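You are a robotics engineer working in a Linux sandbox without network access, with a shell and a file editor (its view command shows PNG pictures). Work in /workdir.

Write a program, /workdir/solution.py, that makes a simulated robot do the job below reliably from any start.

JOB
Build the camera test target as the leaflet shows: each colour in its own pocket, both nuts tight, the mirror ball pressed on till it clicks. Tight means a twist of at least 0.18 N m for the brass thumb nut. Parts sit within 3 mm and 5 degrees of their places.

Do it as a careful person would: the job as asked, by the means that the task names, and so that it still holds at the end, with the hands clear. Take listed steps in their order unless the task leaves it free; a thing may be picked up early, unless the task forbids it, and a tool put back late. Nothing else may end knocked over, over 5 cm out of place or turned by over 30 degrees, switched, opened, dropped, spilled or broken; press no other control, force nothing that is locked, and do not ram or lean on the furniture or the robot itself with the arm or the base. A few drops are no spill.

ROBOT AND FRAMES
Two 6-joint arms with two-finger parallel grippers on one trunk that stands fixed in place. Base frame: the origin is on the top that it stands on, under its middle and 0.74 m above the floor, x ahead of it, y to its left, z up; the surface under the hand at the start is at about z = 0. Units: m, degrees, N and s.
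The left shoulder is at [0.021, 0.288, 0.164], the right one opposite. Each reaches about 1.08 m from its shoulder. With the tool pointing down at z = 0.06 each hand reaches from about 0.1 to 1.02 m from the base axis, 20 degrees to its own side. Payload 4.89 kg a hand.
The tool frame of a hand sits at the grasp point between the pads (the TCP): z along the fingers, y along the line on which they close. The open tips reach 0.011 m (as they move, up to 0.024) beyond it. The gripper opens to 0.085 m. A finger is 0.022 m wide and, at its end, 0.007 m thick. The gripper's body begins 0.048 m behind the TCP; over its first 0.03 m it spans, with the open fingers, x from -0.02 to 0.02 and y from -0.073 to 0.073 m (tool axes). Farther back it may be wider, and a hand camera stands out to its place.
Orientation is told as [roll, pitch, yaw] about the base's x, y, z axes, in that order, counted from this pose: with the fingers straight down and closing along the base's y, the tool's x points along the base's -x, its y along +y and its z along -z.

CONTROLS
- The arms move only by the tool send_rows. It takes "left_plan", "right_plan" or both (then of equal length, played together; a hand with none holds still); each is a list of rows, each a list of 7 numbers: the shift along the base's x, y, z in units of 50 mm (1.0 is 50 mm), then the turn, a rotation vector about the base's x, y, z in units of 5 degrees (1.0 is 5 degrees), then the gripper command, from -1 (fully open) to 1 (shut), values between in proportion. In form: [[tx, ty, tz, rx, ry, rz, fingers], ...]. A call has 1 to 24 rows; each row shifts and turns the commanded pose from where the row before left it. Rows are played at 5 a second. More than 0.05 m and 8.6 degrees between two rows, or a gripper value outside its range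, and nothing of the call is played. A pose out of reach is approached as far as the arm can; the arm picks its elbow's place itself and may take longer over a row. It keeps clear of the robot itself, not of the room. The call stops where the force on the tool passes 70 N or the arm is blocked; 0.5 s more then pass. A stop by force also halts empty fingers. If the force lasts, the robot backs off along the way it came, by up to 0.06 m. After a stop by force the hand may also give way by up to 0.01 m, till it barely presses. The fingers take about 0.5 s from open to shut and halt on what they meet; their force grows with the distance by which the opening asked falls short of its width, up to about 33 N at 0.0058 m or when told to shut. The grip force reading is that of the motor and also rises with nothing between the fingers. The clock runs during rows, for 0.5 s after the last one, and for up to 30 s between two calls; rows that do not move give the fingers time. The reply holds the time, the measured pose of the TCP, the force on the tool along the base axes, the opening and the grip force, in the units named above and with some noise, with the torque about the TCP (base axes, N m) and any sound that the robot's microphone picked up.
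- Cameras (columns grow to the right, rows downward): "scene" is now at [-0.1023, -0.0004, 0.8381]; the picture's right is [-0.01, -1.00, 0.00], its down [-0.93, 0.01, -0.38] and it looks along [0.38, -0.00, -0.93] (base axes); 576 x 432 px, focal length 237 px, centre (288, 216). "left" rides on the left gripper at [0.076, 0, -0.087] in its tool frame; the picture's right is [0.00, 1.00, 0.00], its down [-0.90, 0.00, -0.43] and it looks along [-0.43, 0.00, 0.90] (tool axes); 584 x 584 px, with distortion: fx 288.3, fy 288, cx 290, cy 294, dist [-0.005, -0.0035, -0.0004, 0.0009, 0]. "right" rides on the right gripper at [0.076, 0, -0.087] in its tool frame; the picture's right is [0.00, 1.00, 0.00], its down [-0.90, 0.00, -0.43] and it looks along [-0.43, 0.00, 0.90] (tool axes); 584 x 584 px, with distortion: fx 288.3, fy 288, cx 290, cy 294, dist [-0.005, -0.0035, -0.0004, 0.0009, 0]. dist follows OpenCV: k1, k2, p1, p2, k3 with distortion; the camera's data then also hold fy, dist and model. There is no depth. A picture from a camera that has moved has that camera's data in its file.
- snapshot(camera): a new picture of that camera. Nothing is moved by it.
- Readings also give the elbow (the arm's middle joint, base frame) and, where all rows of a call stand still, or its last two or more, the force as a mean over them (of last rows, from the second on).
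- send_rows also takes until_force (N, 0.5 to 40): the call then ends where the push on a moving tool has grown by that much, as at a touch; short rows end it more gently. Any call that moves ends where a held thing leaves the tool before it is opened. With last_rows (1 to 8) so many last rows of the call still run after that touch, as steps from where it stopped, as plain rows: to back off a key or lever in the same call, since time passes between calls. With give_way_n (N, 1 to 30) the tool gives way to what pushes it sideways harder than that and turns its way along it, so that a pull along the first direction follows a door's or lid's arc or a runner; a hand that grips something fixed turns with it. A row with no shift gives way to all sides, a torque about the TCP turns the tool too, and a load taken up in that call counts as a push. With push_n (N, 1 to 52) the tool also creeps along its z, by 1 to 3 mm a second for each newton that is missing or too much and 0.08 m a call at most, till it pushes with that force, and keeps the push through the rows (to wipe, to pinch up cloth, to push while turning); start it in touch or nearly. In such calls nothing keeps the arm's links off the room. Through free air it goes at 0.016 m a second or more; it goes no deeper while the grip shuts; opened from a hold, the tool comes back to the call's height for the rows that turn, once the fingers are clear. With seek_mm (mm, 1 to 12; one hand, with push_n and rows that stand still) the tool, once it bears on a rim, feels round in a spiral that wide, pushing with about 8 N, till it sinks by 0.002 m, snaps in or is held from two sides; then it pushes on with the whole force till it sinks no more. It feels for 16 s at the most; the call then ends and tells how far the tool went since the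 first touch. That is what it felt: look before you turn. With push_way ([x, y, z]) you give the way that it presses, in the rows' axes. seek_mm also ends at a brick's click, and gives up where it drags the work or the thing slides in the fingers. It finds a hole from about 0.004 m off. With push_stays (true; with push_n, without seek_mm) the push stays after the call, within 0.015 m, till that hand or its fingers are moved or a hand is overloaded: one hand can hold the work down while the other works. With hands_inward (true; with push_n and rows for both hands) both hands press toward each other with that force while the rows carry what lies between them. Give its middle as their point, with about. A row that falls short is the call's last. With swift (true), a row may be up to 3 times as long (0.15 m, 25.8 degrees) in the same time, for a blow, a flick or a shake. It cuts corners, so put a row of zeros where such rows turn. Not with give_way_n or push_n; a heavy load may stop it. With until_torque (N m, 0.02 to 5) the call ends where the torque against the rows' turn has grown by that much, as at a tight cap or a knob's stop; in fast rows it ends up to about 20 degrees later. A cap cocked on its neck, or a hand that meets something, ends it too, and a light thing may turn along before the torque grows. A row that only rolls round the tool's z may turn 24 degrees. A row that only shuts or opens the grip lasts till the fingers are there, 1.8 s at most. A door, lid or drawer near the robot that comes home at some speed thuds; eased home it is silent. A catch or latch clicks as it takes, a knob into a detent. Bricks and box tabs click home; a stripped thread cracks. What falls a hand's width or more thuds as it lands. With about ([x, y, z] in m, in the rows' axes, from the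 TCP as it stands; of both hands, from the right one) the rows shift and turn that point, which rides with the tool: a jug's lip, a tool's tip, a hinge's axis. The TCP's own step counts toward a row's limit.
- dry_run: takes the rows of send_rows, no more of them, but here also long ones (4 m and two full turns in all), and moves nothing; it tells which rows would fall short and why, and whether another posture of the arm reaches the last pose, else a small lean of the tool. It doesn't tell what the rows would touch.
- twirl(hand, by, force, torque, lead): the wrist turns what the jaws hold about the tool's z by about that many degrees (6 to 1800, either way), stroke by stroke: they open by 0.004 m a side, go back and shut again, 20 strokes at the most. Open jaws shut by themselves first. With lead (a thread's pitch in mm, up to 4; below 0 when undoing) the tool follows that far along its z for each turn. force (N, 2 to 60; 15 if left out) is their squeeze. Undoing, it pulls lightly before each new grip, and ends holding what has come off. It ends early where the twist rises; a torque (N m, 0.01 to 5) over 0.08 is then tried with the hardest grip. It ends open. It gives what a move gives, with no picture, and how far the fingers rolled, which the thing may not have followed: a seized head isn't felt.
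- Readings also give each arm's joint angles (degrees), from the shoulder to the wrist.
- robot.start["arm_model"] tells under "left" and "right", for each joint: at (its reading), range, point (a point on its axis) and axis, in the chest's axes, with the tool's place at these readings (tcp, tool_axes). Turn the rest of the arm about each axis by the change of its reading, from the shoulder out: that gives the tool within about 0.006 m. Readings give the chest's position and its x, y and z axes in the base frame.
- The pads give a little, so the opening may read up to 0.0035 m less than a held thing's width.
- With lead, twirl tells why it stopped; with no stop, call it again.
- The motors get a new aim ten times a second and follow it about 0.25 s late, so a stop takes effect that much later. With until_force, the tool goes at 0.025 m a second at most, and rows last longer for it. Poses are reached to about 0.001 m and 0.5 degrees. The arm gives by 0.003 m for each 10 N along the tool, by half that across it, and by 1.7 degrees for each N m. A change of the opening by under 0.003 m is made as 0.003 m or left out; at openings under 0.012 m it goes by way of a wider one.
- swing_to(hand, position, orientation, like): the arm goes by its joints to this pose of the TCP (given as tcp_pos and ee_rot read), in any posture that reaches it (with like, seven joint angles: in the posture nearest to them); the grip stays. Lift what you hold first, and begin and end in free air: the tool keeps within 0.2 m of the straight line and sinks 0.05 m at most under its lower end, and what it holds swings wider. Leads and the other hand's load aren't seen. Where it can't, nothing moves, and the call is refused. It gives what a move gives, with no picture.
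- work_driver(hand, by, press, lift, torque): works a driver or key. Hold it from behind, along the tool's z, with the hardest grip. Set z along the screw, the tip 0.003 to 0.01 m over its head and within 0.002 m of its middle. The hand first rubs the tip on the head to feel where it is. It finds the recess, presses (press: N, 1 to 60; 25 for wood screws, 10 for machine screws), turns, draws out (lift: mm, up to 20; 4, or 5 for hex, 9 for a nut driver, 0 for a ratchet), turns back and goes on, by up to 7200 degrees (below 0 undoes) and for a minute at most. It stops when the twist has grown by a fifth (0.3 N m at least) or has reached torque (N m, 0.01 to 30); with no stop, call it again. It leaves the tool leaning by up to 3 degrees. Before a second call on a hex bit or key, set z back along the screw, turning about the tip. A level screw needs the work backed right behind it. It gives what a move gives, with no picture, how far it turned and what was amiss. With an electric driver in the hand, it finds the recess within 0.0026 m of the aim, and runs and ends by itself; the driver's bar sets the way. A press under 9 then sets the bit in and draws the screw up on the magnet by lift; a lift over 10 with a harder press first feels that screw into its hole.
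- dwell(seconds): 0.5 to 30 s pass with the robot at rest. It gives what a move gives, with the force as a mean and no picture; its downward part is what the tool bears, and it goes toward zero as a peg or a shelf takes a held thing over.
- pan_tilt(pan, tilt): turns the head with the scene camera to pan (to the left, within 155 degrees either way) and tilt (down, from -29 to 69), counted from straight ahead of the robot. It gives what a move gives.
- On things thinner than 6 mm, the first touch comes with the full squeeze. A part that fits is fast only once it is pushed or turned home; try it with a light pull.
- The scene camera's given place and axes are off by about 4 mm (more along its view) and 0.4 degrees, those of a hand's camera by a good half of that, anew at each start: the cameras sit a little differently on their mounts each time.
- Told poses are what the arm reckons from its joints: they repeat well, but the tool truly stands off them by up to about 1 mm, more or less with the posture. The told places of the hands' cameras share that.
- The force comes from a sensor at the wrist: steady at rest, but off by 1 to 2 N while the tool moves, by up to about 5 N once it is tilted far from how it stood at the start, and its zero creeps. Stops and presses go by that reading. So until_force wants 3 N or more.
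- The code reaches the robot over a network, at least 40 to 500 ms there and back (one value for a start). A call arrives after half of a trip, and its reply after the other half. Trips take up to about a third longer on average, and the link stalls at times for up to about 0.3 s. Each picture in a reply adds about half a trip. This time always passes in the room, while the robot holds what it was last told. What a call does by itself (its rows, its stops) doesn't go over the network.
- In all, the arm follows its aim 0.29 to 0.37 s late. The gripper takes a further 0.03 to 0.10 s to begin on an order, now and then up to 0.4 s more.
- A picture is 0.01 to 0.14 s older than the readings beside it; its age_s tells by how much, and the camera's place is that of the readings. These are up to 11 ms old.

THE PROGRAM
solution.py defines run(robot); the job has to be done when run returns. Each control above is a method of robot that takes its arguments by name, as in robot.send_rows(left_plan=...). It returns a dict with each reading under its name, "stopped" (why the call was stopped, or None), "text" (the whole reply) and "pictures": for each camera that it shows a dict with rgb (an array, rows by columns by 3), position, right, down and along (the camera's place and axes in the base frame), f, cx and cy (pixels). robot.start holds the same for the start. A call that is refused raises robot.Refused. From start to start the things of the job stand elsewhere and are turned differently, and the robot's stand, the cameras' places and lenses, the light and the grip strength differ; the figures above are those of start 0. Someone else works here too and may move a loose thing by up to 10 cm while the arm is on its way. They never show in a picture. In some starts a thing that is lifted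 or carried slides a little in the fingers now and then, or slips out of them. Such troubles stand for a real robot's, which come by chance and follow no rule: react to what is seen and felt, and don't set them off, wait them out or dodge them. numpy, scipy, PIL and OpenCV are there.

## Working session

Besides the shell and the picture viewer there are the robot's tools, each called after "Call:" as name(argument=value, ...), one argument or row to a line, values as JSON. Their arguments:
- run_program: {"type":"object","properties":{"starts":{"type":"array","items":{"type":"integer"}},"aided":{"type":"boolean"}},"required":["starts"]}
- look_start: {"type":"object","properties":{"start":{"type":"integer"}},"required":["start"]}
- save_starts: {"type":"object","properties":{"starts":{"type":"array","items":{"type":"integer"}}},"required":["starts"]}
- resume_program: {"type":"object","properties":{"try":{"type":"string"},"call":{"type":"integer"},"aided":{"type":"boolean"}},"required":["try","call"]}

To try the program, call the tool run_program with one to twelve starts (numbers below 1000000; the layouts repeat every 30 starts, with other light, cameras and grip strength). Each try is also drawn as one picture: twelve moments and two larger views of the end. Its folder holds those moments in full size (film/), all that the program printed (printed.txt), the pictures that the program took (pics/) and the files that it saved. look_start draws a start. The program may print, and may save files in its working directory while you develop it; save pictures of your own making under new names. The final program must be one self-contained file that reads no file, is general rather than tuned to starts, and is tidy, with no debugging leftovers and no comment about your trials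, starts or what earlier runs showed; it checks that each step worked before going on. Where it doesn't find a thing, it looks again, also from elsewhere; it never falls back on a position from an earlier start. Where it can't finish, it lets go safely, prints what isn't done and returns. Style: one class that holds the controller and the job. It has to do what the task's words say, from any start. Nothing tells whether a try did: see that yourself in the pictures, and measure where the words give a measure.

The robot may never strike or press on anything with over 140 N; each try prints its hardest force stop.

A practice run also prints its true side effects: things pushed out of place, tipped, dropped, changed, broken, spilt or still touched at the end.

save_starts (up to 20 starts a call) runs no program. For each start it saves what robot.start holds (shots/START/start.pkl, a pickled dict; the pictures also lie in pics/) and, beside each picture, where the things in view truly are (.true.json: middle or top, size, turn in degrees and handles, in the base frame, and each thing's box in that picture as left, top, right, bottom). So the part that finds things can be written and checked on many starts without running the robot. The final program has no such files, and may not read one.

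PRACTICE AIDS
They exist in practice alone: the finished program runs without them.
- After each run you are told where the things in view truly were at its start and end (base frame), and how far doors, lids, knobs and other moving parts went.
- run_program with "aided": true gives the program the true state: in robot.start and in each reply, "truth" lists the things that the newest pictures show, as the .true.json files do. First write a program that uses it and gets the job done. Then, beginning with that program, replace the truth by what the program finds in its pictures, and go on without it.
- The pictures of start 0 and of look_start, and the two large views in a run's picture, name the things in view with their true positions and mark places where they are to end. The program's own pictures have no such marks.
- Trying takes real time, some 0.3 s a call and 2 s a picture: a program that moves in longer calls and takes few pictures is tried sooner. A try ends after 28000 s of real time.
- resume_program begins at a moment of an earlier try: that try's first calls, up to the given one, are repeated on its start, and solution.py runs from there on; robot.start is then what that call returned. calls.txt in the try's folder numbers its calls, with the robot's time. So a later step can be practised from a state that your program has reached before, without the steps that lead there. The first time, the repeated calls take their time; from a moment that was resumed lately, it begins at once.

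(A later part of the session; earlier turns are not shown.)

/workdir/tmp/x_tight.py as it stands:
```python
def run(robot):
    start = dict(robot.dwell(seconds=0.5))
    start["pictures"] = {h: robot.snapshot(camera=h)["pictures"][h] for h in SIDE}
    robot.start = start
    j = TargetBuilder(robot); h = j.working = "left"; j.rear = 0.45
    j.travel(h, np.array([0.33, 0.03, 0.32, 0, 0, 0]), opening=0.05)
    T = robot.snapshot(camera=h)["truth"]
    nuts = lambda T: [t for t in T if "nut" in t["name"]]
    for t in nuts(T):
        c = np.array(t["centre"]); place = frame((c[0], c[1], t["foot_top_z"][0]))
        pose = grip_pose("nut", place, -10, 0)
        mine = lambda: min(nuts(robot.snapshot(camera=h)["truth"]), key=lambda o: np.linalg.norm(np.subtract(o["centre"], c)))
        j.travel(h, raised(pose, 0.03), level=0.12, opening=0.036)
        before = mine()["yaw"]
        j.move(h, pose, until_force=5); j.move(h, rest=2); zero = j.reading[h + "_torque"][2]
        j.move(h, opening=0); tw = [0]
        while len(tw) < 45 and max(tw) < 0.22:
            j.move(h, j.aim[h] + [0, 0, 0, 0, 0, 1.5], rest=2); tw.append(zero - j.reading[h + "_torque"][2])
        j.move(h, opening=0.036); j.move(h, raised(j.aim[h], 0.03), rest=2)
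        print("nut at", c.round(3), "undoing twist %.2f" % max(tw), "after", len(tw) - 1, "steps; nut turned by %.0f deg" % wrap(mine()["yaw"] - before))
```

View /workdir/tmp/ends86.png

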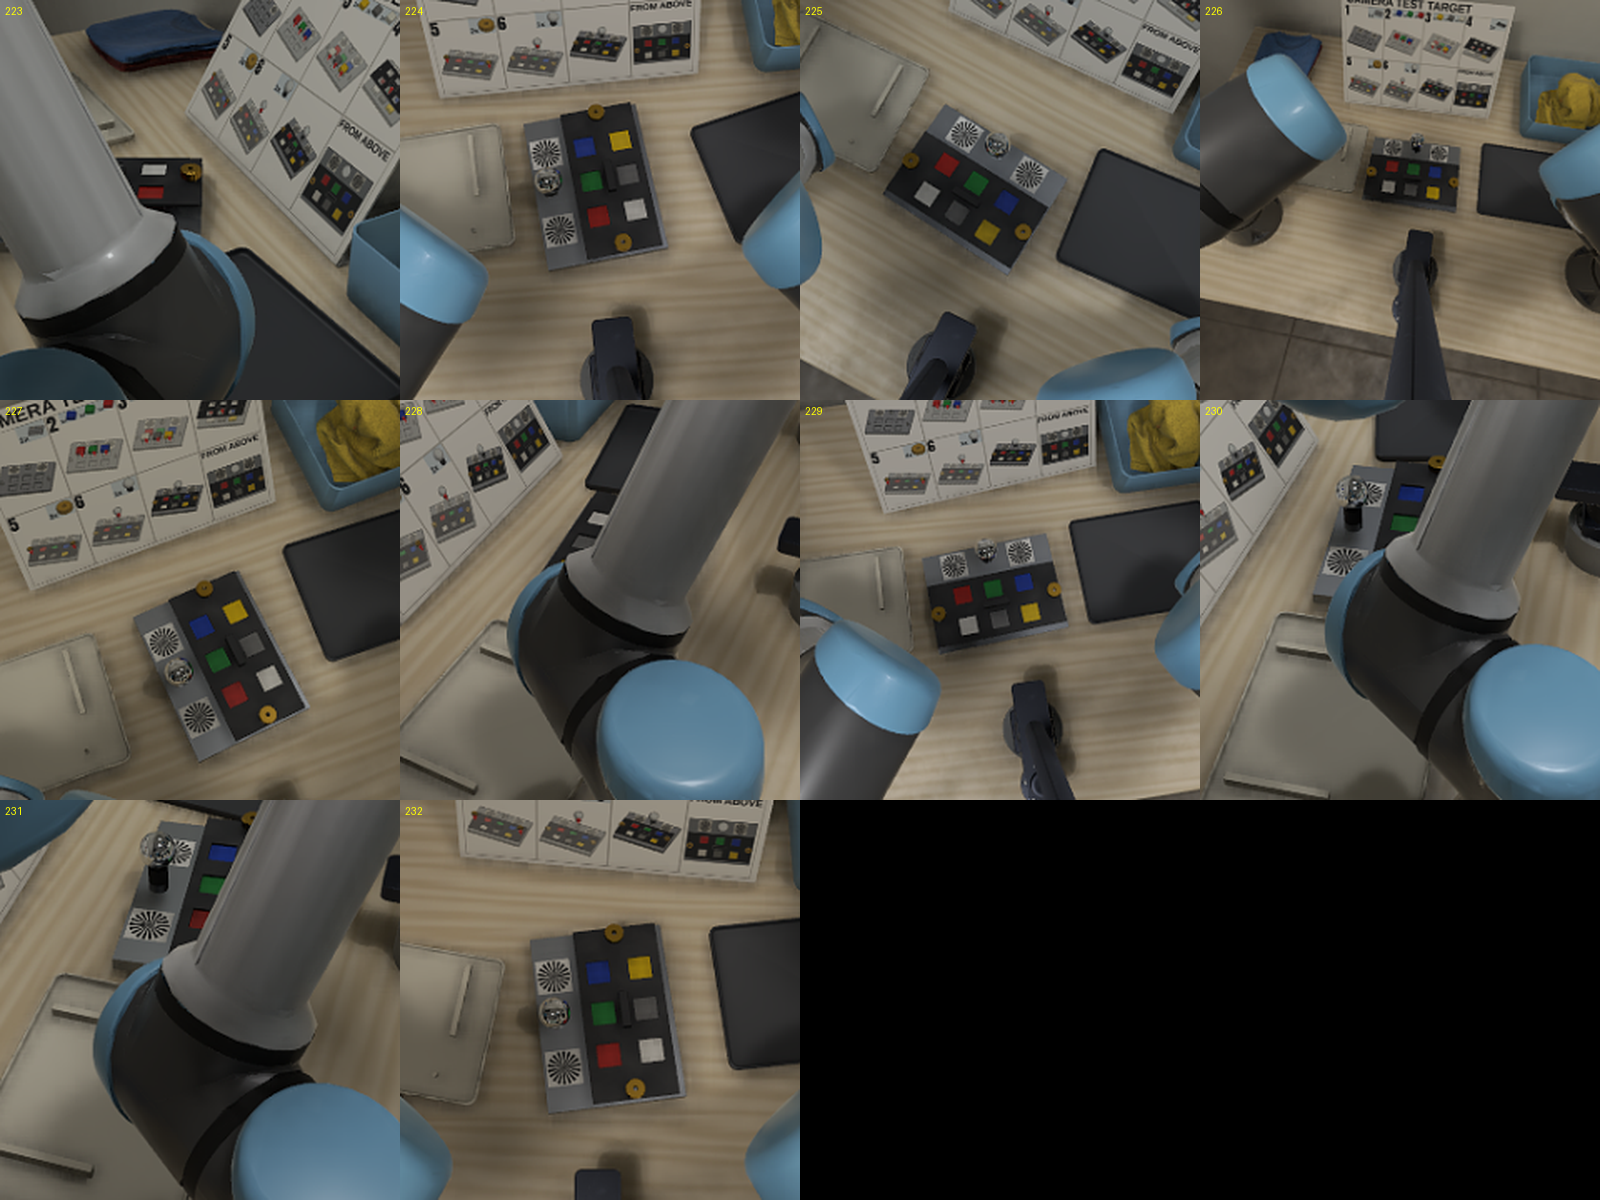

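```bash
cd /workdir
sed -e 's/j.travel(h, np.array(\[0.33, 0.03, 0.32, 0, 0, 0\]), opening=0.05)/j.move(h, opening=0.036); j.travel(h, np.array([0.33, 0.03, 0.32, 0, 0, 0]))/' -e 's/level=0.12, opening=0.036/level=0.12/' tmp/x_tight.py > tmp/x_tight2.py; grep -n "travel" tmp/x_tight2.py; cat tmp/solution_final_085.py tmp/x_tight2.py > solution.py
```

```text
8:    j.move(h, opening=0.036); j.travel(h, np.array([0.33, 0.03, 0.32, 0, 0, 0]))
15:        j.travel(h, raised(pose, 0.03), level=0.12)
```

Call:
resume_program(
  try="086_start223",
  call=872,
  aided=true,
)

```text
start 223: the program ran to its end; ended at 1370 s after 39 calls; force stops 0; side effects: none; picture: runs/087_start223/film.png
truly, at the start (base frame, m): target base middle [0.297, 0.086, 0.02], turned 152.0 degrees; red block middle [0.269, -0.196, 0.013], turned -50.0 degrees; green block middle [0.36, -0.282, 0.013], turned -86.0 degrees; blue block middle [0.269, -0.136, 0.013], turned -86.0 degrees; white block middle [0.354, -0.206, 0.013], turned -86.0 degrees; grey block middle [0.28, -0.288, 0.013], turned -86.0 degrees; yellow block middle [0.349, -0.13, 0.013], turned -86.0 degrees; window mask middle [0.348, 0.365, 0.025], turned -90.0 degrees; brass thumb nut middle [0.246, 0.44, 0.012], turned -90.0 degrees; mirror ball middle [0.242, 0.295, 0.035], turned -90.0 degrees; yellow t-shirt middle [0.568, -0.321, 0.036], its own corners (two of the hem, then the upper outer ends) [[0.489, -0.325, 0.005], [0.561, -0.317, 0.005], [0.617, -0.419, 0.005], [0.513, -0.244, 0.005]], the middle of its top edge [0.652, -0.344, 0.009], 20% lying open; blue washing tub middle [0.565, -0.33, 0.043], turned -90.0 degrees; folded blue t-shirt middle [0.585, 0.535, 0.031], turned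 -89.0 degrees; target leaflet middle [0.587, 0.057, 0.133], turned -94.0 degrees; folded red t-shirt middle [0.595, 0.539, 0.01], turned -91.0 degrees; block tray middle [0.314, -0.209, 0.006], turned -86.0 degrees
truly, at the end (base frame, m): target base middle [0.299, 0.083, 0.02], turned 151.0 degrees; red block middle [0.346, 0.053, 0.019], turned -119.0 degrees; blue block middle [0.248, 0.108, 0.019], turned -119.0 degrees; white block middle [0.374, 0.102, 0.019], turned -119.0 degrees; grey block middle [0.325, 0.129, 0.019], turned -119.0 degrees; yellow block middle [0.275, 0.156, 0.019], turned -119.0 degrees; window mask middle [0.312, 0.104, 0.038], turned -30.0 degrees; brass thumb nut middle [0.402, 0.054, 0.04], turned 165.0 degrees; brass thumb nut middle [0.22, 0.155, 0.04], turned 148.0 degrees; mirror ball middle [0.267, 0.026, 0.059], turned 165.0 degrees; mask tray middle [0.31, 0.365, 0.008], turned -90.0 degrees; target leaflet middle [0.587, 0.057, 0.133], turned -94.0 degrees; block tray middle [0.314, -0.209, 0.006], turned -86.0 degrees
nut at [0.402 0.054 0.04 ] undoing twist 0.36 after 13 steps; nut turned by 1 deg
nut at [0.22  0.155 0.04 ] undoing twist 0.28 after 1 steps; nut turned by 0 deg
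```

Call:
resume_program(
  try="086_start224",
  call=837,
  aided=true,
)

```text
start 224: the program ran to its end; ended at 1332 s after 51 calls; force stops 0; side effects: none; picture: runs/088_start224/film.png
truly, at the start (base frame, m): target base middle [0.288, 0.001, 0.02], turned 6.0 degrees; red block middle [0.258, -0.298, 0.013], turned 148.0 degrees; green block middle [0.353, -0.37, 0.013], turned -77.0 degrees; blue block middle [0.241, -0.24, 0.013], turned -77.0 degrees; white block middle [0.336, -0.296, 0.013], turned -77.0 degrees; grey block middle [0.275, -0.388, 0.013], turned -77.0 degrees; yellow block middle [0.319, -0.222, 0.013], turned -77.0 degrees; window mask middle [0.351, 0.247, 0.025], turned 86.0 degrees; brass thumb nut middle [0.233, 0.334, 0.012], turned -87.0 degrees; brass thumb nut middle [0.237, 0.264, 0.012], turned -87.0 degrees; mirror ball middle [0.237, 0.189, 0.035], turned -87.0 degrees; target leaflet middle [0.558, 0.022, 0.133], turned -90.0 degrees; yellow t-shirt middle [0.568, -0.421, 0.036], its own corners (two of the hem, then the upper outer ends) [[0.489, -0.425, 0.005], [0.561, -0.417, 0.005], [0.617, -0.519, 0.005], [0.513, -0.344, 0.005]], the middle of its top edge [0.652, -0.444, 0.009], 20% lying open; blue washing tub middle [0.565, -0.43, 0.043], turned -90.0 degrees; mask tray middle [0.301, 0.262, 0.008], turned -87.0 degrees; folded blue t-shirt middle [0.585, 0.435, 0.031], turned -89.0 degrees
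truly, at the end (base frame, m): target base middle [0.288, 0.002, 0.02], turned 5.0 degrees; red block middle [0.232, 0.001, 0.019], turned 95.0 degrees; green block middle [0.288, 0.006, 0.019], turned -85.0 degrees; blue block middle [0.344, 0.01, 0.019], turned -175.0 degrees; white block middle [0.237, -0.055, 0.019], turned -85.0 degrees; grey block middle [0.292, -0.05, 0.019], turned -85.0 degrees; yellow block middle [0.348, -0.046, 0.019], turned -85.0 degrees; window mask middle [0.291, -0.023, 0.038], turned -175.0 degrees; brass thumb nut middle [0.187, -0.031, 0.04], turned 158.0 degrees; brass thumb nut middle [0.394, -0.013, 0.04], turned 174.0 degrees; mirror ball middle [0.283, 0.068, 0.059], turned -102.0 degrees; target leaflet middle [0.558, 0.022, 0.133], turned -90.0 degrees; mask tray middle [0.301, 0.262, 0.008], turned -87.0 degrees; block tray middle [0.297, -0.305, 0.006], turned -77.0 degrees; yellow t-shirt middle [0.568, -0.421, 0.036], its own corners (two of the hem, then the upper outer ends) [[0.489, -0.425, 0.005], [0.561, -0.417, 0.005], [0.617, -0.519, 0.005], [0.513, -0.344, 0.005]], the middle of its top edge [0.652, -0.444, 0.009], 20% lying open; blue washing tub middle [0.565, -0.43, 0.043], turned -90.0 degrees
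nut at [ 0.187 -0.031  0.04 ] undoing twist 0.29 after 8 steps; nut turned by 0 deg
nut at [ 0.394 -0.013  0.04 ] undoing twist 0.24 after 18 steps; nut turned by 2 deg
```

Call:
resume_program(
  try="086_start225",
  call=847,
  aided=true,
)

```text
start 225: the program ran to its end; ended at 1532 s after 27 calls; force stops 0; side effects: none; picture: runs/089_start225/film.png
truly, at the start (base frame, m): target base middle [0.267, 0.079, 0.02], turned -97.0 degrees; red block middle [0.281, -0.209, 0.013], turned -87.0 degrees; green block middle [0.365, -0.281, 0.013], turned -87.0 degrees; blue block middle [0.277, -0.134, 0.013], turned -87.0 degrees; white block middle [0.361, -0.205, 0.013], turned -87.0 degrees; grey block middle [0.285, -0.285, 0.013], turned -87.0 degrees; yellow block middle [0.357, -0.13, 0.013], turned -87.0 degrees; window mask middle [0.363, 0.396, 0.025], turned -104.0 degrees; brass thumb nut middle [0.246, 0.44, 0.012], turned -90.0 degrees; brass thumb nut middle [0.246, 0.37, 0.012], turned -90.0 degrees; mirror ball middle [0.242, 0.295, 0.035], turned -90.0 degrees; yellow t-shirt middle [0.568, -0.321, 0.036], its own corners (two of the hem, then the upper outer ends) [[0.489, -0.325, 0.005], [0.561, -0.317, 0.005], [0.617, -0.419, 0.005], [0.513, -0.244, 0.005]], the middle of its top edge [0.652, -0.344, 0.009], 20% lying open; target leaflet middle [0.617, 0.051, 0.133], turned -90.0 degrees; blue washing tub middle [0.565, -0.33, 0.043], turned -90.0 degrees; folded blue t-shirt middle [0.585, 0.535, 0.031], turned -89.0 degrees; folded red t-shirt middle [0.595, 0.539, 0.01], turned -91.0 degrees
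truly, at the end (base frame, m): target base middle [0.263, 0.078, 0.02], turned -96.0 degrees; red block middle [0.273, 0.133, 0.019], turned -96.0 degrees; green block middle [0.267, 0.078, 0.019], turned -96.0 degrees; blue block middle [0.26, 0.022, 0.019], turned -96.0 degrees; white block middle [0.218, 0.14, 0.019], turned -96.0 degrees; grey block middle [0.211, 0.085, 0.019], turned -96.0 degrees; yellow block middle [0.205, 0.028, 0.019], turned -96.0 degrees; window mask middle [0.239, 0.08, 0.038], turned 84.0 degrees; brass thumb nut middle [0.228, -0.022, 0.04], turned 143.0 degrees; mirror ball middle [0.329, 0.071, 0.059], turned 165.0 degrees; block tray middle [0.321, -0.207, 0.006], turned -87.0 degrees; target leaflet middle [0.617, 0.051, 0.133], turned -90.0 degrees; mask tray middle [0.31, 0.365, 0.008], turned -90.0 degrees
nut at [0.251 0.184 0.04 ] undoing twist 0.26 after 1 steps; nut turned by 0 deg
nut at [ 0.228 -0.022  0.04 ] undoing twist 0.35 after 1 steps; nut turned by 1 deg
```

Call:
resume_program(
  try="086_start226",
  call=846,
  aided=true,
)

```text
start 226: the program ran to its end; ended at 1277 s after 48 calls; force stops 0; side effects: none; picture: runs/090_start226/film.png
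truly, at the start (base frame, m): target base middle [0.242, 0.041, 0.02], turned -89.0 degrees; red block middle [0.223, -0.26, 0.013], turned -90.0 degrees; green block middle [0.303, -0.336, 0.013], turned -90.0 degrees; blue block middle [0.223, -0.184, 0.013], turned -90.0 degrees; white block middle [0.303, -0.26, 0.013], turned -90.0 degrees; grey block middle [0.223, -0.336, 0.013], turned -90.0 degrees; yellow block middle [0.303, -0.184, 0.013], turned -90.0 degrees; window mask middle [0.314, 0.366, 0.024], turned -103.0 degrees; brass thumb nut middle [0.196, 0.39, 0.012], turned -90.0 degrees; brass thumb nut middle [0.196, 0.32, 0.012], turned -90.0 degrees; mirror ball middle [0.192, 0.245, 0.035], turned -90.0 degrees; yellow t-shirt middle [0.518, -0.371, 0.036], its own corners (two of the hem, then the upper outer ends) [[0.439, -0.375, 0.005], [0.511, -0.367, 0.005], [0.567, -0.469, 0.005], [0.463, -0.294, 0.005]], the middle of its top edge [0.602, -0.394, 0.009], 20% lying open; blue washing tub middle [0.515, -0.38, 0.043], turned -90.0 degrees; target leaflet middle [0.534, 0.07, 0.133], turned -88.0 degrees; block tray middle [0.263, -0.26, 0.006], turned -90.0 degrees; folded blue t-shirt middle [0.535, 0.485, 0.031], turned -89.0 degrees
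truly, at the end (base frame, m): target base middle [0.24, 0.042, 0.02], turned -88.0 degrees; red block middle [0.242, 0.098, 0.019], turned -88.0 degrees; green block middle [0.244, 0.042, 0.019], turned -88.0 degrees; blue block middle [0.246, -0.014, 0.019], turned -88.0 degrees; white block middle [0.186, 0.096, 0.019], turned -88.0 degrees; grey block middle [0.188, 0.041, 0.019], turned -88.0 degrees; yellow block middle [0.19, -0.016, 0.019], turned -88.0 degrees; window mask middle [0.216, 0.041, 0.038], turned 92.0 degrees; brass thumb nut middle [0.22, -0.063, 0.04], turned -171.0 degrees; brass thumb nut middle [0.213, 0.145, 0.04], turned 134.0 degrees; mirror ball middle [0.306, 0.044, 0.059], turned 180.0 degrees; mask tray middle [0.26, 0.315, 0.008], turned -90.0 degrees; target leaflet middle [0.534, 0.07, 0.133], turned -88.0 degrees; block tray middle [0.263, -0.26, 0.006], turned -90.0 degrees; yellow t-shirt middle [0.518, -0.371, 0.036], its own corners (two of the hem, then the upper outer ends) [[0.439, -0.375, 0.005], [0.511, -0.367, 0.005], [0.567, -0.469, 0.005], [0.463, -0.294, 0.005]], the middle of its top edge [0.602, -0.394, 0.009], 20% lying open; blue washing tub middle [0.515, -0.38, 0.043], turned -90.0 degrees
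nut at [ 0.22  -0.063  0.04 ] undoing twist 0.28 after 1 steps; nut turned by 1 deg
nut at [0.213 0.145 0.04 ] undoing twist 0.26 after 22 steps; nut turned by 2 deg
```

Call:
resume_program(
  try="086_start227",
  call=759,
  aided=true,
)

```text
start 227: the program ran to its end; ended at 1141 s after 45 calls; force stops 0; side effects: none; picture: runs/091_start227/film.png
truly, at the start (base frame, m): target base middle [0.289, -0.026, 0.02], turned 3.0 degrees; red block middle [0.278, -0.309, 0.013], turned -94.0 degrees; green block middle [0.353, -0.39, 0.013], turned -94.0 degrees; blue block middle [0.283, -0.233, 0.013], turned -94.0 degrees; white block middle [0.353, -0.299, 0.013], turned 79.0 degrees; grey block middle [0.273, -0.385, 0.013], turned -94.0 degrees; yellow block middle [0.363, -0.239, 0.013], turned -94.0 degrees; window mask middle [0.351, 0.267, 0.025], turned -93.0 degrees; brass thumb nut middle [0.252, 0.346, 0.012], turned -93.0 degrees; brass thumb nut middle [0.249, 0.276, 0.012], turned -93.0 degrees; mirror ball middle [0.242, 0.202, 0.035], turned -93.0 degrees; yellow t-shirt middle [0.568, -0.42, 0.036], its own corners (two of the hem, then the upper outer ends) [[0.489, -0.425, 0.005], [0.561, -0.417, 0.005], [0.617, -0.519, 0.005], [0.513, -0.344, 0.005]], the middle of its top edge [0.652, -0.443, 0.009], 20% lying open; blue washing tub middle [0.565, -0.43, 0.043], turned -90.0 degrees; target leaflet middle [0.601, -0.007, 0.133], turned -90.0 degrees; mask tray middle [0.313, 0.268, 0.008], turned -93.0 degrees; folded blue t-shirt middle [0.585, 0.436, 0.031], turned -89.0 degrees
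truly, at the end (base frame, m): target base middle [0.289, -0.025, 0.02], turned 3.0 degrees; red block middle [0.233, -0.023, 0.019], turned -87.0 degrees; green block middle [0.289, -0.02, 0.019], turned -87.0 degrees; blue block middle [0.344, -0.018, 0.019], turned -87.0 degrees; white block middle [0.236, -0.079, 0.019], turned 93.0 degrees; grey block middle [0.292, -0.076, 0.019], turned -87.0 degrees; yellow block middle [0.348, -0.074, 0.019], turned -87.0 degrees; window mask middle [0.29, -0.049, 0.038], turned 3.0 degrees; brass thumb nut middle [0.186, -0.054, 0.04], turned 155.0 degrees; brass thumb nut middle [0.394, -0.043, 0.04], turned 168.0 degrees; mirror ball middle [0.286, 0.041, 0.059], turned -123.0 degrees; target leaflet middle [0.601, -0.007, 0.133], turned -90.0 degrees; block tray middle [0.318, -0.312, 0.006], turned -94.0 degrees; mask tray middle [0.313, 0.268, 0.008], turned -93.0 degrees; yellow t-shirt middle [0.568, -0.42, 0.036], its own corners (two of the hem, then the upper outer ends) [[0.489, -0.425, 0.005], [0.561, -0.417, 0.005], [0.617, -0.519, 0.005], [0.513, -0.344, 0.005]], the middle of its top edge [0.652, -0.443, 0.009], 20% lying open; blue washing tub middle [0.565, -0.43, 0.043], turned -90.0 degrees
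nut at [ 0.187 -0.054  0.04 ] undoing twist 0.32 after 6 steps; nut turned by 1 deg
nut at [ 0.394 -0.043  0.04 ] undoing twist 0.25 after 14 steps; nut turned by 2 deg
```

Call:
resume_program(
  try="086_start228",
  call=813,
  aided=true,
)

```text
start 228: the program ran to its end; ended at 1317 s after 30 calls; force stops 0; side effects: none; picture: runs/092_start228/film.png
truly, at the start (base frame, m): target base middle [0.262, 0.023, 0.02], turned 94.0 degrees; red block middle [0.256, -0.281, 0.013], turned 3.0 degrees; green block middle [0.355, -0.332, 0.013], turned -82.0 degrees; blue block middle [0.255, -0.192, 0.013], turned -82.0 degrees; white block middle [0.345, -0.257, 0.013], turned -82.0 degrees; grey block middle [0.276, -0.343, 0.013], turned -82.0 degrees; yellow block middle [0.335, -0.182, 0.013], turned -82.0 degrees; window mask middle [0.31, 0.316, 0.025], turned -93.0 degrees; brass thumb nut middle [0.212, 0.396, 0.012], turned -93.0 degrees; brass thumb nut middle [0.208, 0.326, 0.012], turned -93.0 degrees; mirror ball middle [0.2, 0.251, 0.035], turned -93.0 degrees; yellow t-shirt middle [0.568, -0.371, 0.036], its own corners (two of the hem, then the upper outer ends) [[0.489, -0.375, 0.005], [0.561, -0.367, 0.005], [0.617, -0.469, 0.005], [0.513, -0.294, 0.005]], the middle of its top edge [0.652, -0.394, 0.009], 20% lying open; target leaflet middle [0.553, 0.021, 0.133], turned -91.0 degrees; blue washing tub middle [0.565, -0.38, 0.043], turned -90.0 degrees; block tray middle [0.305, -0.262, 0.006], turned -82.0 degrees
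truly, at the end (base frame, m): target base middle [0.261, 0.027, 0.02], turned 93.0 degrees; red block middle [0.261, -0.028, 0.019], turned 3.0 degrees; green block middle [0.257, 0.028, 0.019], turned -86.0 degrees; blue block middle [0.254, 0.083, 0.019], turned -87.0 degrees; white block middle [0.316, -0.025, 0.019], turned -86.0 degrees; grey block middle [0.313, 0.031, 0.019], turned -87.0 degrees; yellow block middle [0.31, 0.087, 0.019], turned -87.0 degrees; window mask middle [0.286, 0.029, 0.038], turned -87.0 degrees; brass thumb nut middle [0.28, 0.133, 0.04], turned 138.0 degrees; mirror ball middle [0.196, 0.024, 0.059], turned 177.0 degrees; mask tray middle [0.272, 0.318, 0.008], turned -93.0 degrees; target leaflet middle [0.553, 0.021, 0.133], turned -91.0 degrees; block tray middle [0.305, -0.262, 0.006], turned -82.0 degrees; yellow t-shirt middle [0.568, -0.371, 0.036], its own corners (two of the hem, then the upper outer ends) [[0.489, -0.375, 0.005], [0.561, -0.367, 0.005], [0.617, -0.469, 0.005], [0.513, -0.294, 0.005]], the middle of its top edge [0.652, -0.394, 0.009], 20% lying open
nut at [ 0.291 -0.075  0.04 ] undoing twist 0.27 after 4 steps; nut turned by 0 deg
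nut at [0.28  0.133 0.04 ] undoing twist 0.40 after 1 steps; nut turned by 1 deg
```

Call:
resume_program(
  try="086_start229",
  call=870,
  aided=true,
)

```text
start 229: the program ran to its end; ended at 1545 s after 48 calls; force stops 0; side effects: none; picture: runs/093_start229/film.png
truly, at the start (base frame, m): target base middle [0.246, 0.026, 0.02], turned -86.0 degrees; red block middle [0.222, -0.262, 0.013], turned -89.0 degrees; green block middle [0.303, -0.336, 0.013], turned -89.0 degrees; blue block middle [0.221, -0.186, 0.013], turned -89.0 degrees; white block middle [0.293, -0.282, 0.013], turned -23.0 degrees; grey block middle [0.223, -0.338, 0.013], turned -89.0 degrees; yellow block middle [0.301, -0.185, 0.013], turned -89.0 degrees; window mask middle [0.298, 0.315, 0.025], turned -90.0 degrees; brass thumb nut middle [0.196, 0.32, 0.012], turned -90.0 degrees; mirror ball middle [0.192, 0.245, 0.035], turned -90.0 degrees; target leaflet middle [0.543, 0.012, 0.133], turned -85.0 degrees; yellow t-shirt middle [0.518, -0.371, 0.036], its own corners (two of the hem, then the upper outer ends) [[0.439, -0.375, 0.005], [0.511, -0.367, 0.005], [0.567, -0.469, 0.005], [0.463, -0.294, 0.005]], the middle of its top edge [0.602, -0.394, 0.009], 20% lying open; blue washing tub middle [0.515, -0.38, 0.043], turned -90.0 degrees; folded blue t-shirt middle [0.535, 0.485, 0.031], turned -89.0 degrees; folded red t-shirt middle [0.545, 0.489, 0.01], turned -91.0 degrees; mask tray middle [0.26, 0.315, 0.008], turned -90.0 degrees
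truly, at the end (base frame, m): target base middle [0.245, 0.028, 0.02], turned -87.0 degrees; red block middle [0.245, 0.084, 0.019], turned -87.0 degrees; green block middle [0.248, 0.029, 0.019], turned -177.0 degrees; blue block middle [0.251, -0.027, 0.019], turned -87.0 degrees; white block middle [0.189, 0.082, 0.019], turned 3.0 degrees; grey block middle [0.192, 0.026, 0.019], turned -87.0 degrees; yellow block middle [0.195, -0.03, 0.019], turned -177.0 degrees; window mask middle [0.22, 0.028, 0.038], turned -87.0 degrees; brass thumb nut middle [0.215, 0.131, 0.04], turned 156.0 degrees; brass thumb nut middle [0.226, -0.077, 0.04], turned 170.0 degrees; mirror ball middle [0.31, 0.032, 0.059], turned -180.0 degrees; block tray middle [0.262, -0.261, 0.006], turned -89.0 degrees; target leaflet middle [0.543, 0.012, 0.133], turned -85.0 degrees; mask tray middle [0.26, 0.315, 0.008], turned -90.0 degrees; yellow t-shirt middle [0.518, -0.371, 0.036], its own corners (two of the hem, then the upper outer ends) [[0.439, -0.375, 0.005], [0.511, -0.367, 0.005], [0.567, -0.469, 0.005], [0.463, -0.294, 0.005]], the middle of its top edge [0.602, -0.394, 0.009], 20% lying open; blue washing tub middle [0.515, -0.38, 0.043], turned -90.0 degrees
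nut at [0.215 0.131 0.04 ] undoing twist 0.29 after 7 steps; nut turned by 1 deg
nut at [ 0.226 -0.077  0.04 ] undoing twist 0.27 after 16 steps; nut turned by 1 deg
```

Call:
resume_program(
  try="086_start230",
  call=842,
  aided=true,
)

```text
start 230: the program ran to its end; ended at 1459 s after 47 calls; force stops 0; side effects: none; picture: runs/094_start230/film.png
truly, at the start (base frame, m): target base middle [0.236, 0.038, 0.02], turned -87.0 degrees; red block middle [0.203, -0.263, 0.013], turned -77.0 degrees; green block middle [0.298, -0.319, 0.013], turned -77.0 degrees; blue block middle [0.186, -0.189, 0.013], turned -77.0 degrees; white block middle [0.258, -0.241, 0.013], turned 84.0 degrees; grey block middle [0.22, -0.337, 0.013], turned -77.0 degrees; yellow block middle [0.265, -0.171, 0.013], turned -77.0 degrees; window mask middle [0.29, 0.316, 0.025], turned -89.0 degrees; brass thumb nut middle [0.188, 0.39, 0.012], turned -89.0 degrees; brass thumb nut middle [0.188, 0.32, 0.012], turned -89.0 degrees; mirror ball middle [0.185, 0.245, 0.035], turned -89.0 degrees; target leaflet middle [0.512, 0.068, 0.133], turned -95.0 degrees; yellow t-shirt middle [0.518, -0.371, 0.036], its own corners (two of the hem, then the upper outer ends) [[0.439, -0.375, 0.005], [0.511, -0.367, 0.005], [0.567, -0.469, 0.005], [0.463, -0.294, 0.005]], the middle of its top edge [0.602, -0.394, 0.009], 20% lying open; blue washing tub middle [0.515, -0.38, 0.043], turned -90.0 degrees; folded blue t-shirt middle [0.535, 0.485, 0.031], turned -89.0 degrees; folded red t-shirt middle [0.545, 0.489, 0.01], turned -91.0 degrees
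truly, at the end (base frame, m): target base middle [0.237, 0.038, 0.02], turned -87.0 degrees; red block middle [0.238, 0.094, 0.019], turned -87.0 degrees; green block middle [0.241, 0.038, 0.019], turned -87.0 degrees; blue block middle [0.244, -0.018, 0.019], turned -87.0 degrees; white block middle [0.182, 0.091, 0.019], turned 94.0 degrees; grey block middle [0.185, 0.036, 0.019], turned -87.0 degrees; yellow block middle [0.188, -0.021, 0.019], turned -87.0 degrees; window mask middle [0.213, 0.036, 0.038], turned -87.0 degrees; brass thumb nut middle [0.208, 0.14, 0.04], turned 167.0 degrees; brass thumb nut middle [0.219, -0.067, 0.04], turned 158.0 degrees; mirror ball middle [0.303, 0.041, 0.059], turned -179.0 degrees; block tray middle [0.242, -0.254, 0.006], turned -77.0 degrees; target leaflet middle [0.512, 0.068, 0.133], turned -95.0 degrees; mask tray middle [0.252, 0.316, 0.008], turned -89.0 degrees; yellow t-shirt middle [0.518, -0.371, 0.036], its own corners (two of the hem, then the upper outer ends) [[0.439, -0.375, 0.005], [0.511, -0.367, 0.005], [0.567, -0.469, 0.005], [0.463, -0.294, 0.005]], the middle of its top edge [0.602, -0.394, 0.009], 20% lying open; blue washing tub middle [0.515, -0.38, 0.043], turned -90.0 degrees
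nut at [0.208 0.14  0.04 ] undoing twist 0.26 after 14 steps; nut turned by 1 deg
nut at [ 0.219 -0.067  0.04 ] undoing twist 0.23 after 8 steps; nut turned by 1 deg
```

Call:
resume_program(
  try="086_start231",
  call=774,
  aided=true,
)

```text
start 231: the program ran to its end; ended at 1156 s after 27 calls; force stops 0; side effects: none; picture: runs/095_start231/film.png
truly, at the start (base frame, m): target base middle [0.251, -0.014, 0.02], turned -84.0 degrees; red block middle [0.26, -0.284, 0.013], turned -69.0 degrees; green block middle [0.311, -0.376, 0.013], turned -96.0 degrees; blue block middle [0.248, -0.217, 0.013], turned -96.0 degrees; white block middle [0.319, -0.301, 0.013], turned -96.0 degrees; grey block middle [0.232, -0.368, 0.013], turned -96.0 degrees; yellow block middle [0.327, -0.225, 0.013], turned -96.0 degrees; window mask middle [0.314, 0.268, 0.025], turned -89.0 degrees; brass thumb nut middle [0.21, 0.341, 0.012], turned -89.0 degrees; brass thumb nut middle [0.212, 0.271, 0.012], turned -89.0 degrees; mirror ball middle [0.209, 0.196, 0.035], turned -89.0 degrees; target leaflet middle [0.565, 0.023, 0.133], turned -89.0 degrees; yellow t-shirt middle [0.568, -0.421, 0.036], its own corners (two of the hem, then the upper outer ends) [[0.489, -0.425, 0.005], [0.561, -0.417, 0.005], [0.617, -0.519, 0.005], [0.513, -0.344, 0.005]], the middle of its top edge [0.652, -0.444, 0.009], 20% lying open; blue washing tub middle [0.565, -0.43, 0.043], turned -90.0 degrees; block tray middle [0.279, -0.297, 0.006], turned -96.0 degrees; folded blue t-shirt middle [0.585, 0.435, 0.031], turned -89.0 degrees
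truly, at the end (base frame, m): target base middle [0.25, -0.013, 0.02], turned -84.0 degrees; red block middle [0.248, 0.044, 0.019], turned -84.0 degrees; green block middle [0.254, -0.012, 0.019], turned -84.0 degrees; blue block middle [0.259, -0.068, 0.019], turned -84.0 degrees; white block middle [0.192, 0.038, 0.019], turned -84.0 degrees; grey block middle [0.198, -0.019, 0.019], turned -84.0 degrees; yellow block middle [0.203, -0.073, 0.019], turned -84.0 degrees; window mask middle [0.225, -0.015, 0.038], turned -84.0 degrees; brass thumb nut middle [0.237, -0.119, 0.04], turned -179.0 degrees; brass thumb nut middle [0.216, 0.088, 0.04], turned 138.0 degrees; mirror ball middle [0.316, -0.006, 0.059], turned -134.0 degrees; mask tray middle [0.276, 0.267, 0.008], turned -89.0 degrees; target leaflet middle [0.565, 0.023, 0.133], turned -89.0 degrees; block tray middle [0.279, -0.297, 0.006], turned -96.0 degrees; yellow t-shirt middle [0.568, -0.421, 0.036], its own corners (two of the hem, then the upper outer ends) [[0.489, -0.425, 0.005], [0.561, -0.417, 0.005], [0.617, -0.519, 0.005], [0.513, -0.344, 0.005]], the middle of its top edge [0.652, -0.444, 0.009], 20% lying open; blue washing tub middle [0.565, -0.43, 0.043], turned -90.0 degrees
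nut at [ 0.237 -0.119  0.04 ] undoing twist 0.32 after 1 steps; nut turned by 0 deg
nut at [0.216 0.088 0.04 ] undoing twist 0.42 after 1 steps; nut turned by 1 deg
```

Call:
resume_program(
  try="086_start232",
  call=828,
  aided=true,
)

```text
start 232: the program ran to its end; ended at 1483 s after 53 calls; force stops 0; side effects: none; picture: runs/096_start232/film.png
truly, at the start (base frame, m): target base middle [0.276, -0.015, 0.02], turned 8.0 degrees; red block middle [0.273, -0.299, 0.013], turned -84.0 degrees; green block middle [0.36, -0.367, 0.013], turned -84.0 degrees; blue block middle [0.266, -0.223, 0.013], turned -84.0 degrees; white block middle [0.353, -0.291, 0.013], turned -84.0 degrees; grey block middle [0.281, -0.374, 0.013], turned -84.0 degrees; yellow block middle [0.346, -0.215, 0.013], turned -84.0 degrees; window mask middle [0.317, 0.261, 0.025], turned -101.0 degrees; brass thumb nut middle [0.231, 0.354, 0.012], turned -101.0 degrees; brass thumb nut middle [0.218, 0.285, 0.012], turned -101.0 degrees; mirror ball middle [0.2, 0.212, 0.035], turned -101.0 degrees; yellow t-shirt middle [0.568, -0.421, 0.036], its own corners (two of the hem, then the upper outer ends) [[0.489, -0.425, 0.005], [0.561, -0.417, 0.005], [0.617, -0.519, 0.005], [0.513, -0.344, 0.005]], the middle of its top edge [0.652, -0.444, 0.009], 20% lying open; blue washing tub middle [0.565, -0.43, 0.043], turned -90.0 degrees; target leaflet middle [0.584, -0.027, 0.133], turned -96.0 degrees; block tray middle [0.313, -0.295, 0.006], turned -84.0 degrees; folded blue t-shirt middle [0.585, 0.435, 0.031], turned -89.0 degrees
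truly, at the end (base frame, m): target base middle [0.274, -0.013, 0.02], turned 7.0 degrees; red block middle [0.218, -0.016, 0.019], turned -83.0 degrees; green block middle [0.274, -0.009, 0.019], turned -83.0 degrees; blue block middle [0.33, -0.002, 0.019], turned -83.0 degrees; white block middle [0.224, -0.071, 0.019], turned -84.0 degrees; grey block middle [0.281, -0.064, 0.019], turned -84.0 degrees; yellow block middle [0.336, -0.058, 0.019], turned -84.0 degrees; window mask middle [0.278, -0.037, 0.038], turned -173.0 degrees; brass thumb nut middle [0.174, -0.049, 0.04], turned 152.0 degrees; brass thumb nut middle [0.381, -0.024, 0.04], turned -178.0 degrees; mirror ball middle [0.267, 0.053, 0.059], turned -176.0 degrees; target leaflet middle [0.584, -0.027, 0.133], turned -96.0 degrees; block tray middle [0.313, -0.295, 0.006], turned -84.0 degrees; mask tray middle [0.28, 0.268, 0.008], turned -101.0 degrees; yellow t-shirt middle [0.568, -0.421, 0.036], its own corners (two of the hem, then the upper outer ends) [[0.489, -0.425, 0.005], [0.561, -0.417, 0.005], [0.617, -0.519, 0.005], [0.513, -0.344, 0.005]], the middle of its top edge [0.652, -0.444, 0.009], 20% lying open; blue washing tub middle [0.565, -0.43, 0.043], turned -90.0 degrees
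nut at [ 0.174 -0.049  0.04 ] undoing twist 0.30 after 4 steps; nut turned by 2 deg
nut at [ 0.381 -0.025  0.04 ] undoing twist 0.22 after 24 steps; nut turned by 4 deg
```

```bash
cd /workdir; cp tmp/solution_final_085.py solution.py; cmp solution.py runs/086_start223/solution.py && cmp solution.py runs/086_start232/solution.py && echo "identical to the tried program"
grep -nE "open\(|pickle|truth|imwrite|import |print\(|#" solution.py | cut -c1-150; grep -c "^class " solution.py; awk 'length>120' solution.py | wc -l
for s in 223 225 228 229 231; do echo $s $(ls runs/086_start$s/film); done; echo 213 $(ls runs/085_start213/film)
```

```text
identical to the tried program
6:import itertools
7:import re
8:from types import SimpleNamespace
10:import cv2
11:import numpy as np
12:from scipy.optimize import least_squares, linear_sum_assignment
13:from scipy.spatial.transform import Rotation
22:WORK_DEPTH = 0.385  # beyond this x the hand stays high, unless things seen there show that there is room
23:GIVE = 0.0003  # m for each N along the tool
34:COLOURS = {  # red, green and blue, as shares of the star labels' white
40:FREE_TURNS = 5.9  # till a nut meets the mask
43:STROKES = (135, 90)  # whole numbers of the nut's eight flats, so that a new grip doesn't turn it
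44:TWISTS = (0, 0.09, 0.2, 0.32, 0.44)  # N m, given to both nuts by turns
45:TIGHT = 0.24  # N m; enough if the pads slip before the last twist is reached
46:SHALLOW = 0.002  # how far the fingertips pass the point that they hold, where there is no room for more
119:# An outline is an array of edge points, a row each: position, direction along the edge, the side from
120:# which it shows (zero: from all sides), and 1 for fine detail that only a close fit may use.
235:# outline: edges that are searched for, those at the height `face` first; period: turn after which it looks the same;
236:# feet: heights at which it may stand; plain: the least rating of a real one; body: points all over it;
237:# middle: its centre's height; radius: its reach round its axis; rights: the tilt from which it drops back upright;
238:# rests, props: tilts in which it can lie on the flat, or leaning on something;
239:# width, approach, release: openings; hold: where the tool's axis crosses its own; floor: the fingertips' height
240:# over its foot; leans: the tool's leans about the closing line, best first;
241:# lead: how far above its seat it first meets the base; play: how far above its seat it counts as home.
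383:    # ---------------------------------------------------------------- moving
543:    # ---------------------------------------------------------------- seeing
759:    # ---------------------------------------------------------------- finding
1027:            print(f"{name}: {trouble}")
1053:    # ---------------------------------------------------------------- handling
1343:                print(f"{self.held.name}: {trouble}")
1404:                print(f"{name}: {trouble}")
1417:    # ---------------------------------------------------------------- screwing
1512:            print(f"{name}: {trouble}")
1537:                    print(f"{name}: it is eased off to level the mask")
1542:    # ---------------------------------------------------------------- the job
1580:            print(f"Stopped: {trouble}. Not done: {', '.join(label for label, _ in steps)}.")
1584:            print("The camera test target is built.")
1
0
223 00_0s.png 01_40s.png 02_96s.png 03_144s.png 04_206s.png 05_325s.png 06_448s.png 07_698s.png 08_820s.png 09_958s.png 10_1180s.png 11_1322s.png
225 00_0s.png 01_50s.png 02_92s.png 03_154s.png 04_243s.png 05_339s.png 06_523s.png 07_683s.png 08_844s.png 09_1050s.png 10_1226s.png 11_1493s.png
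228 00_0s.png 01_41s.png 02_98s.png 03_141s.png 04_200s.png 05_289s.png 06_460s.png 07_640s.png 08_791s.png 09_930s.png 10_1145s.png 11_1280s.png
229 00_0s.png 01_52s.png 02_97s.png 03_155s.png 04_242s.png 05_346s.png 06_530s.png 07_695s.png 08_859s.png 09_1056s.png 10_1234s.png 11_1476s.png
231 00_0s.png 01_43s.png 02_91s.png 03_132s.png 04_187s.png 05_266s.png 06_369s.png 07_513s.png 08_704s.png 09_827s.png 10_967s.png 11_1127s.png
213 00_0s.png 01_49s.png 02_92s.png 03_150s.png 04_217s.png 05_335s.png 06_462s.png 07_677s.png 08_798s.png 09_989s.png 10_1156s.png 11_1404s.png
```

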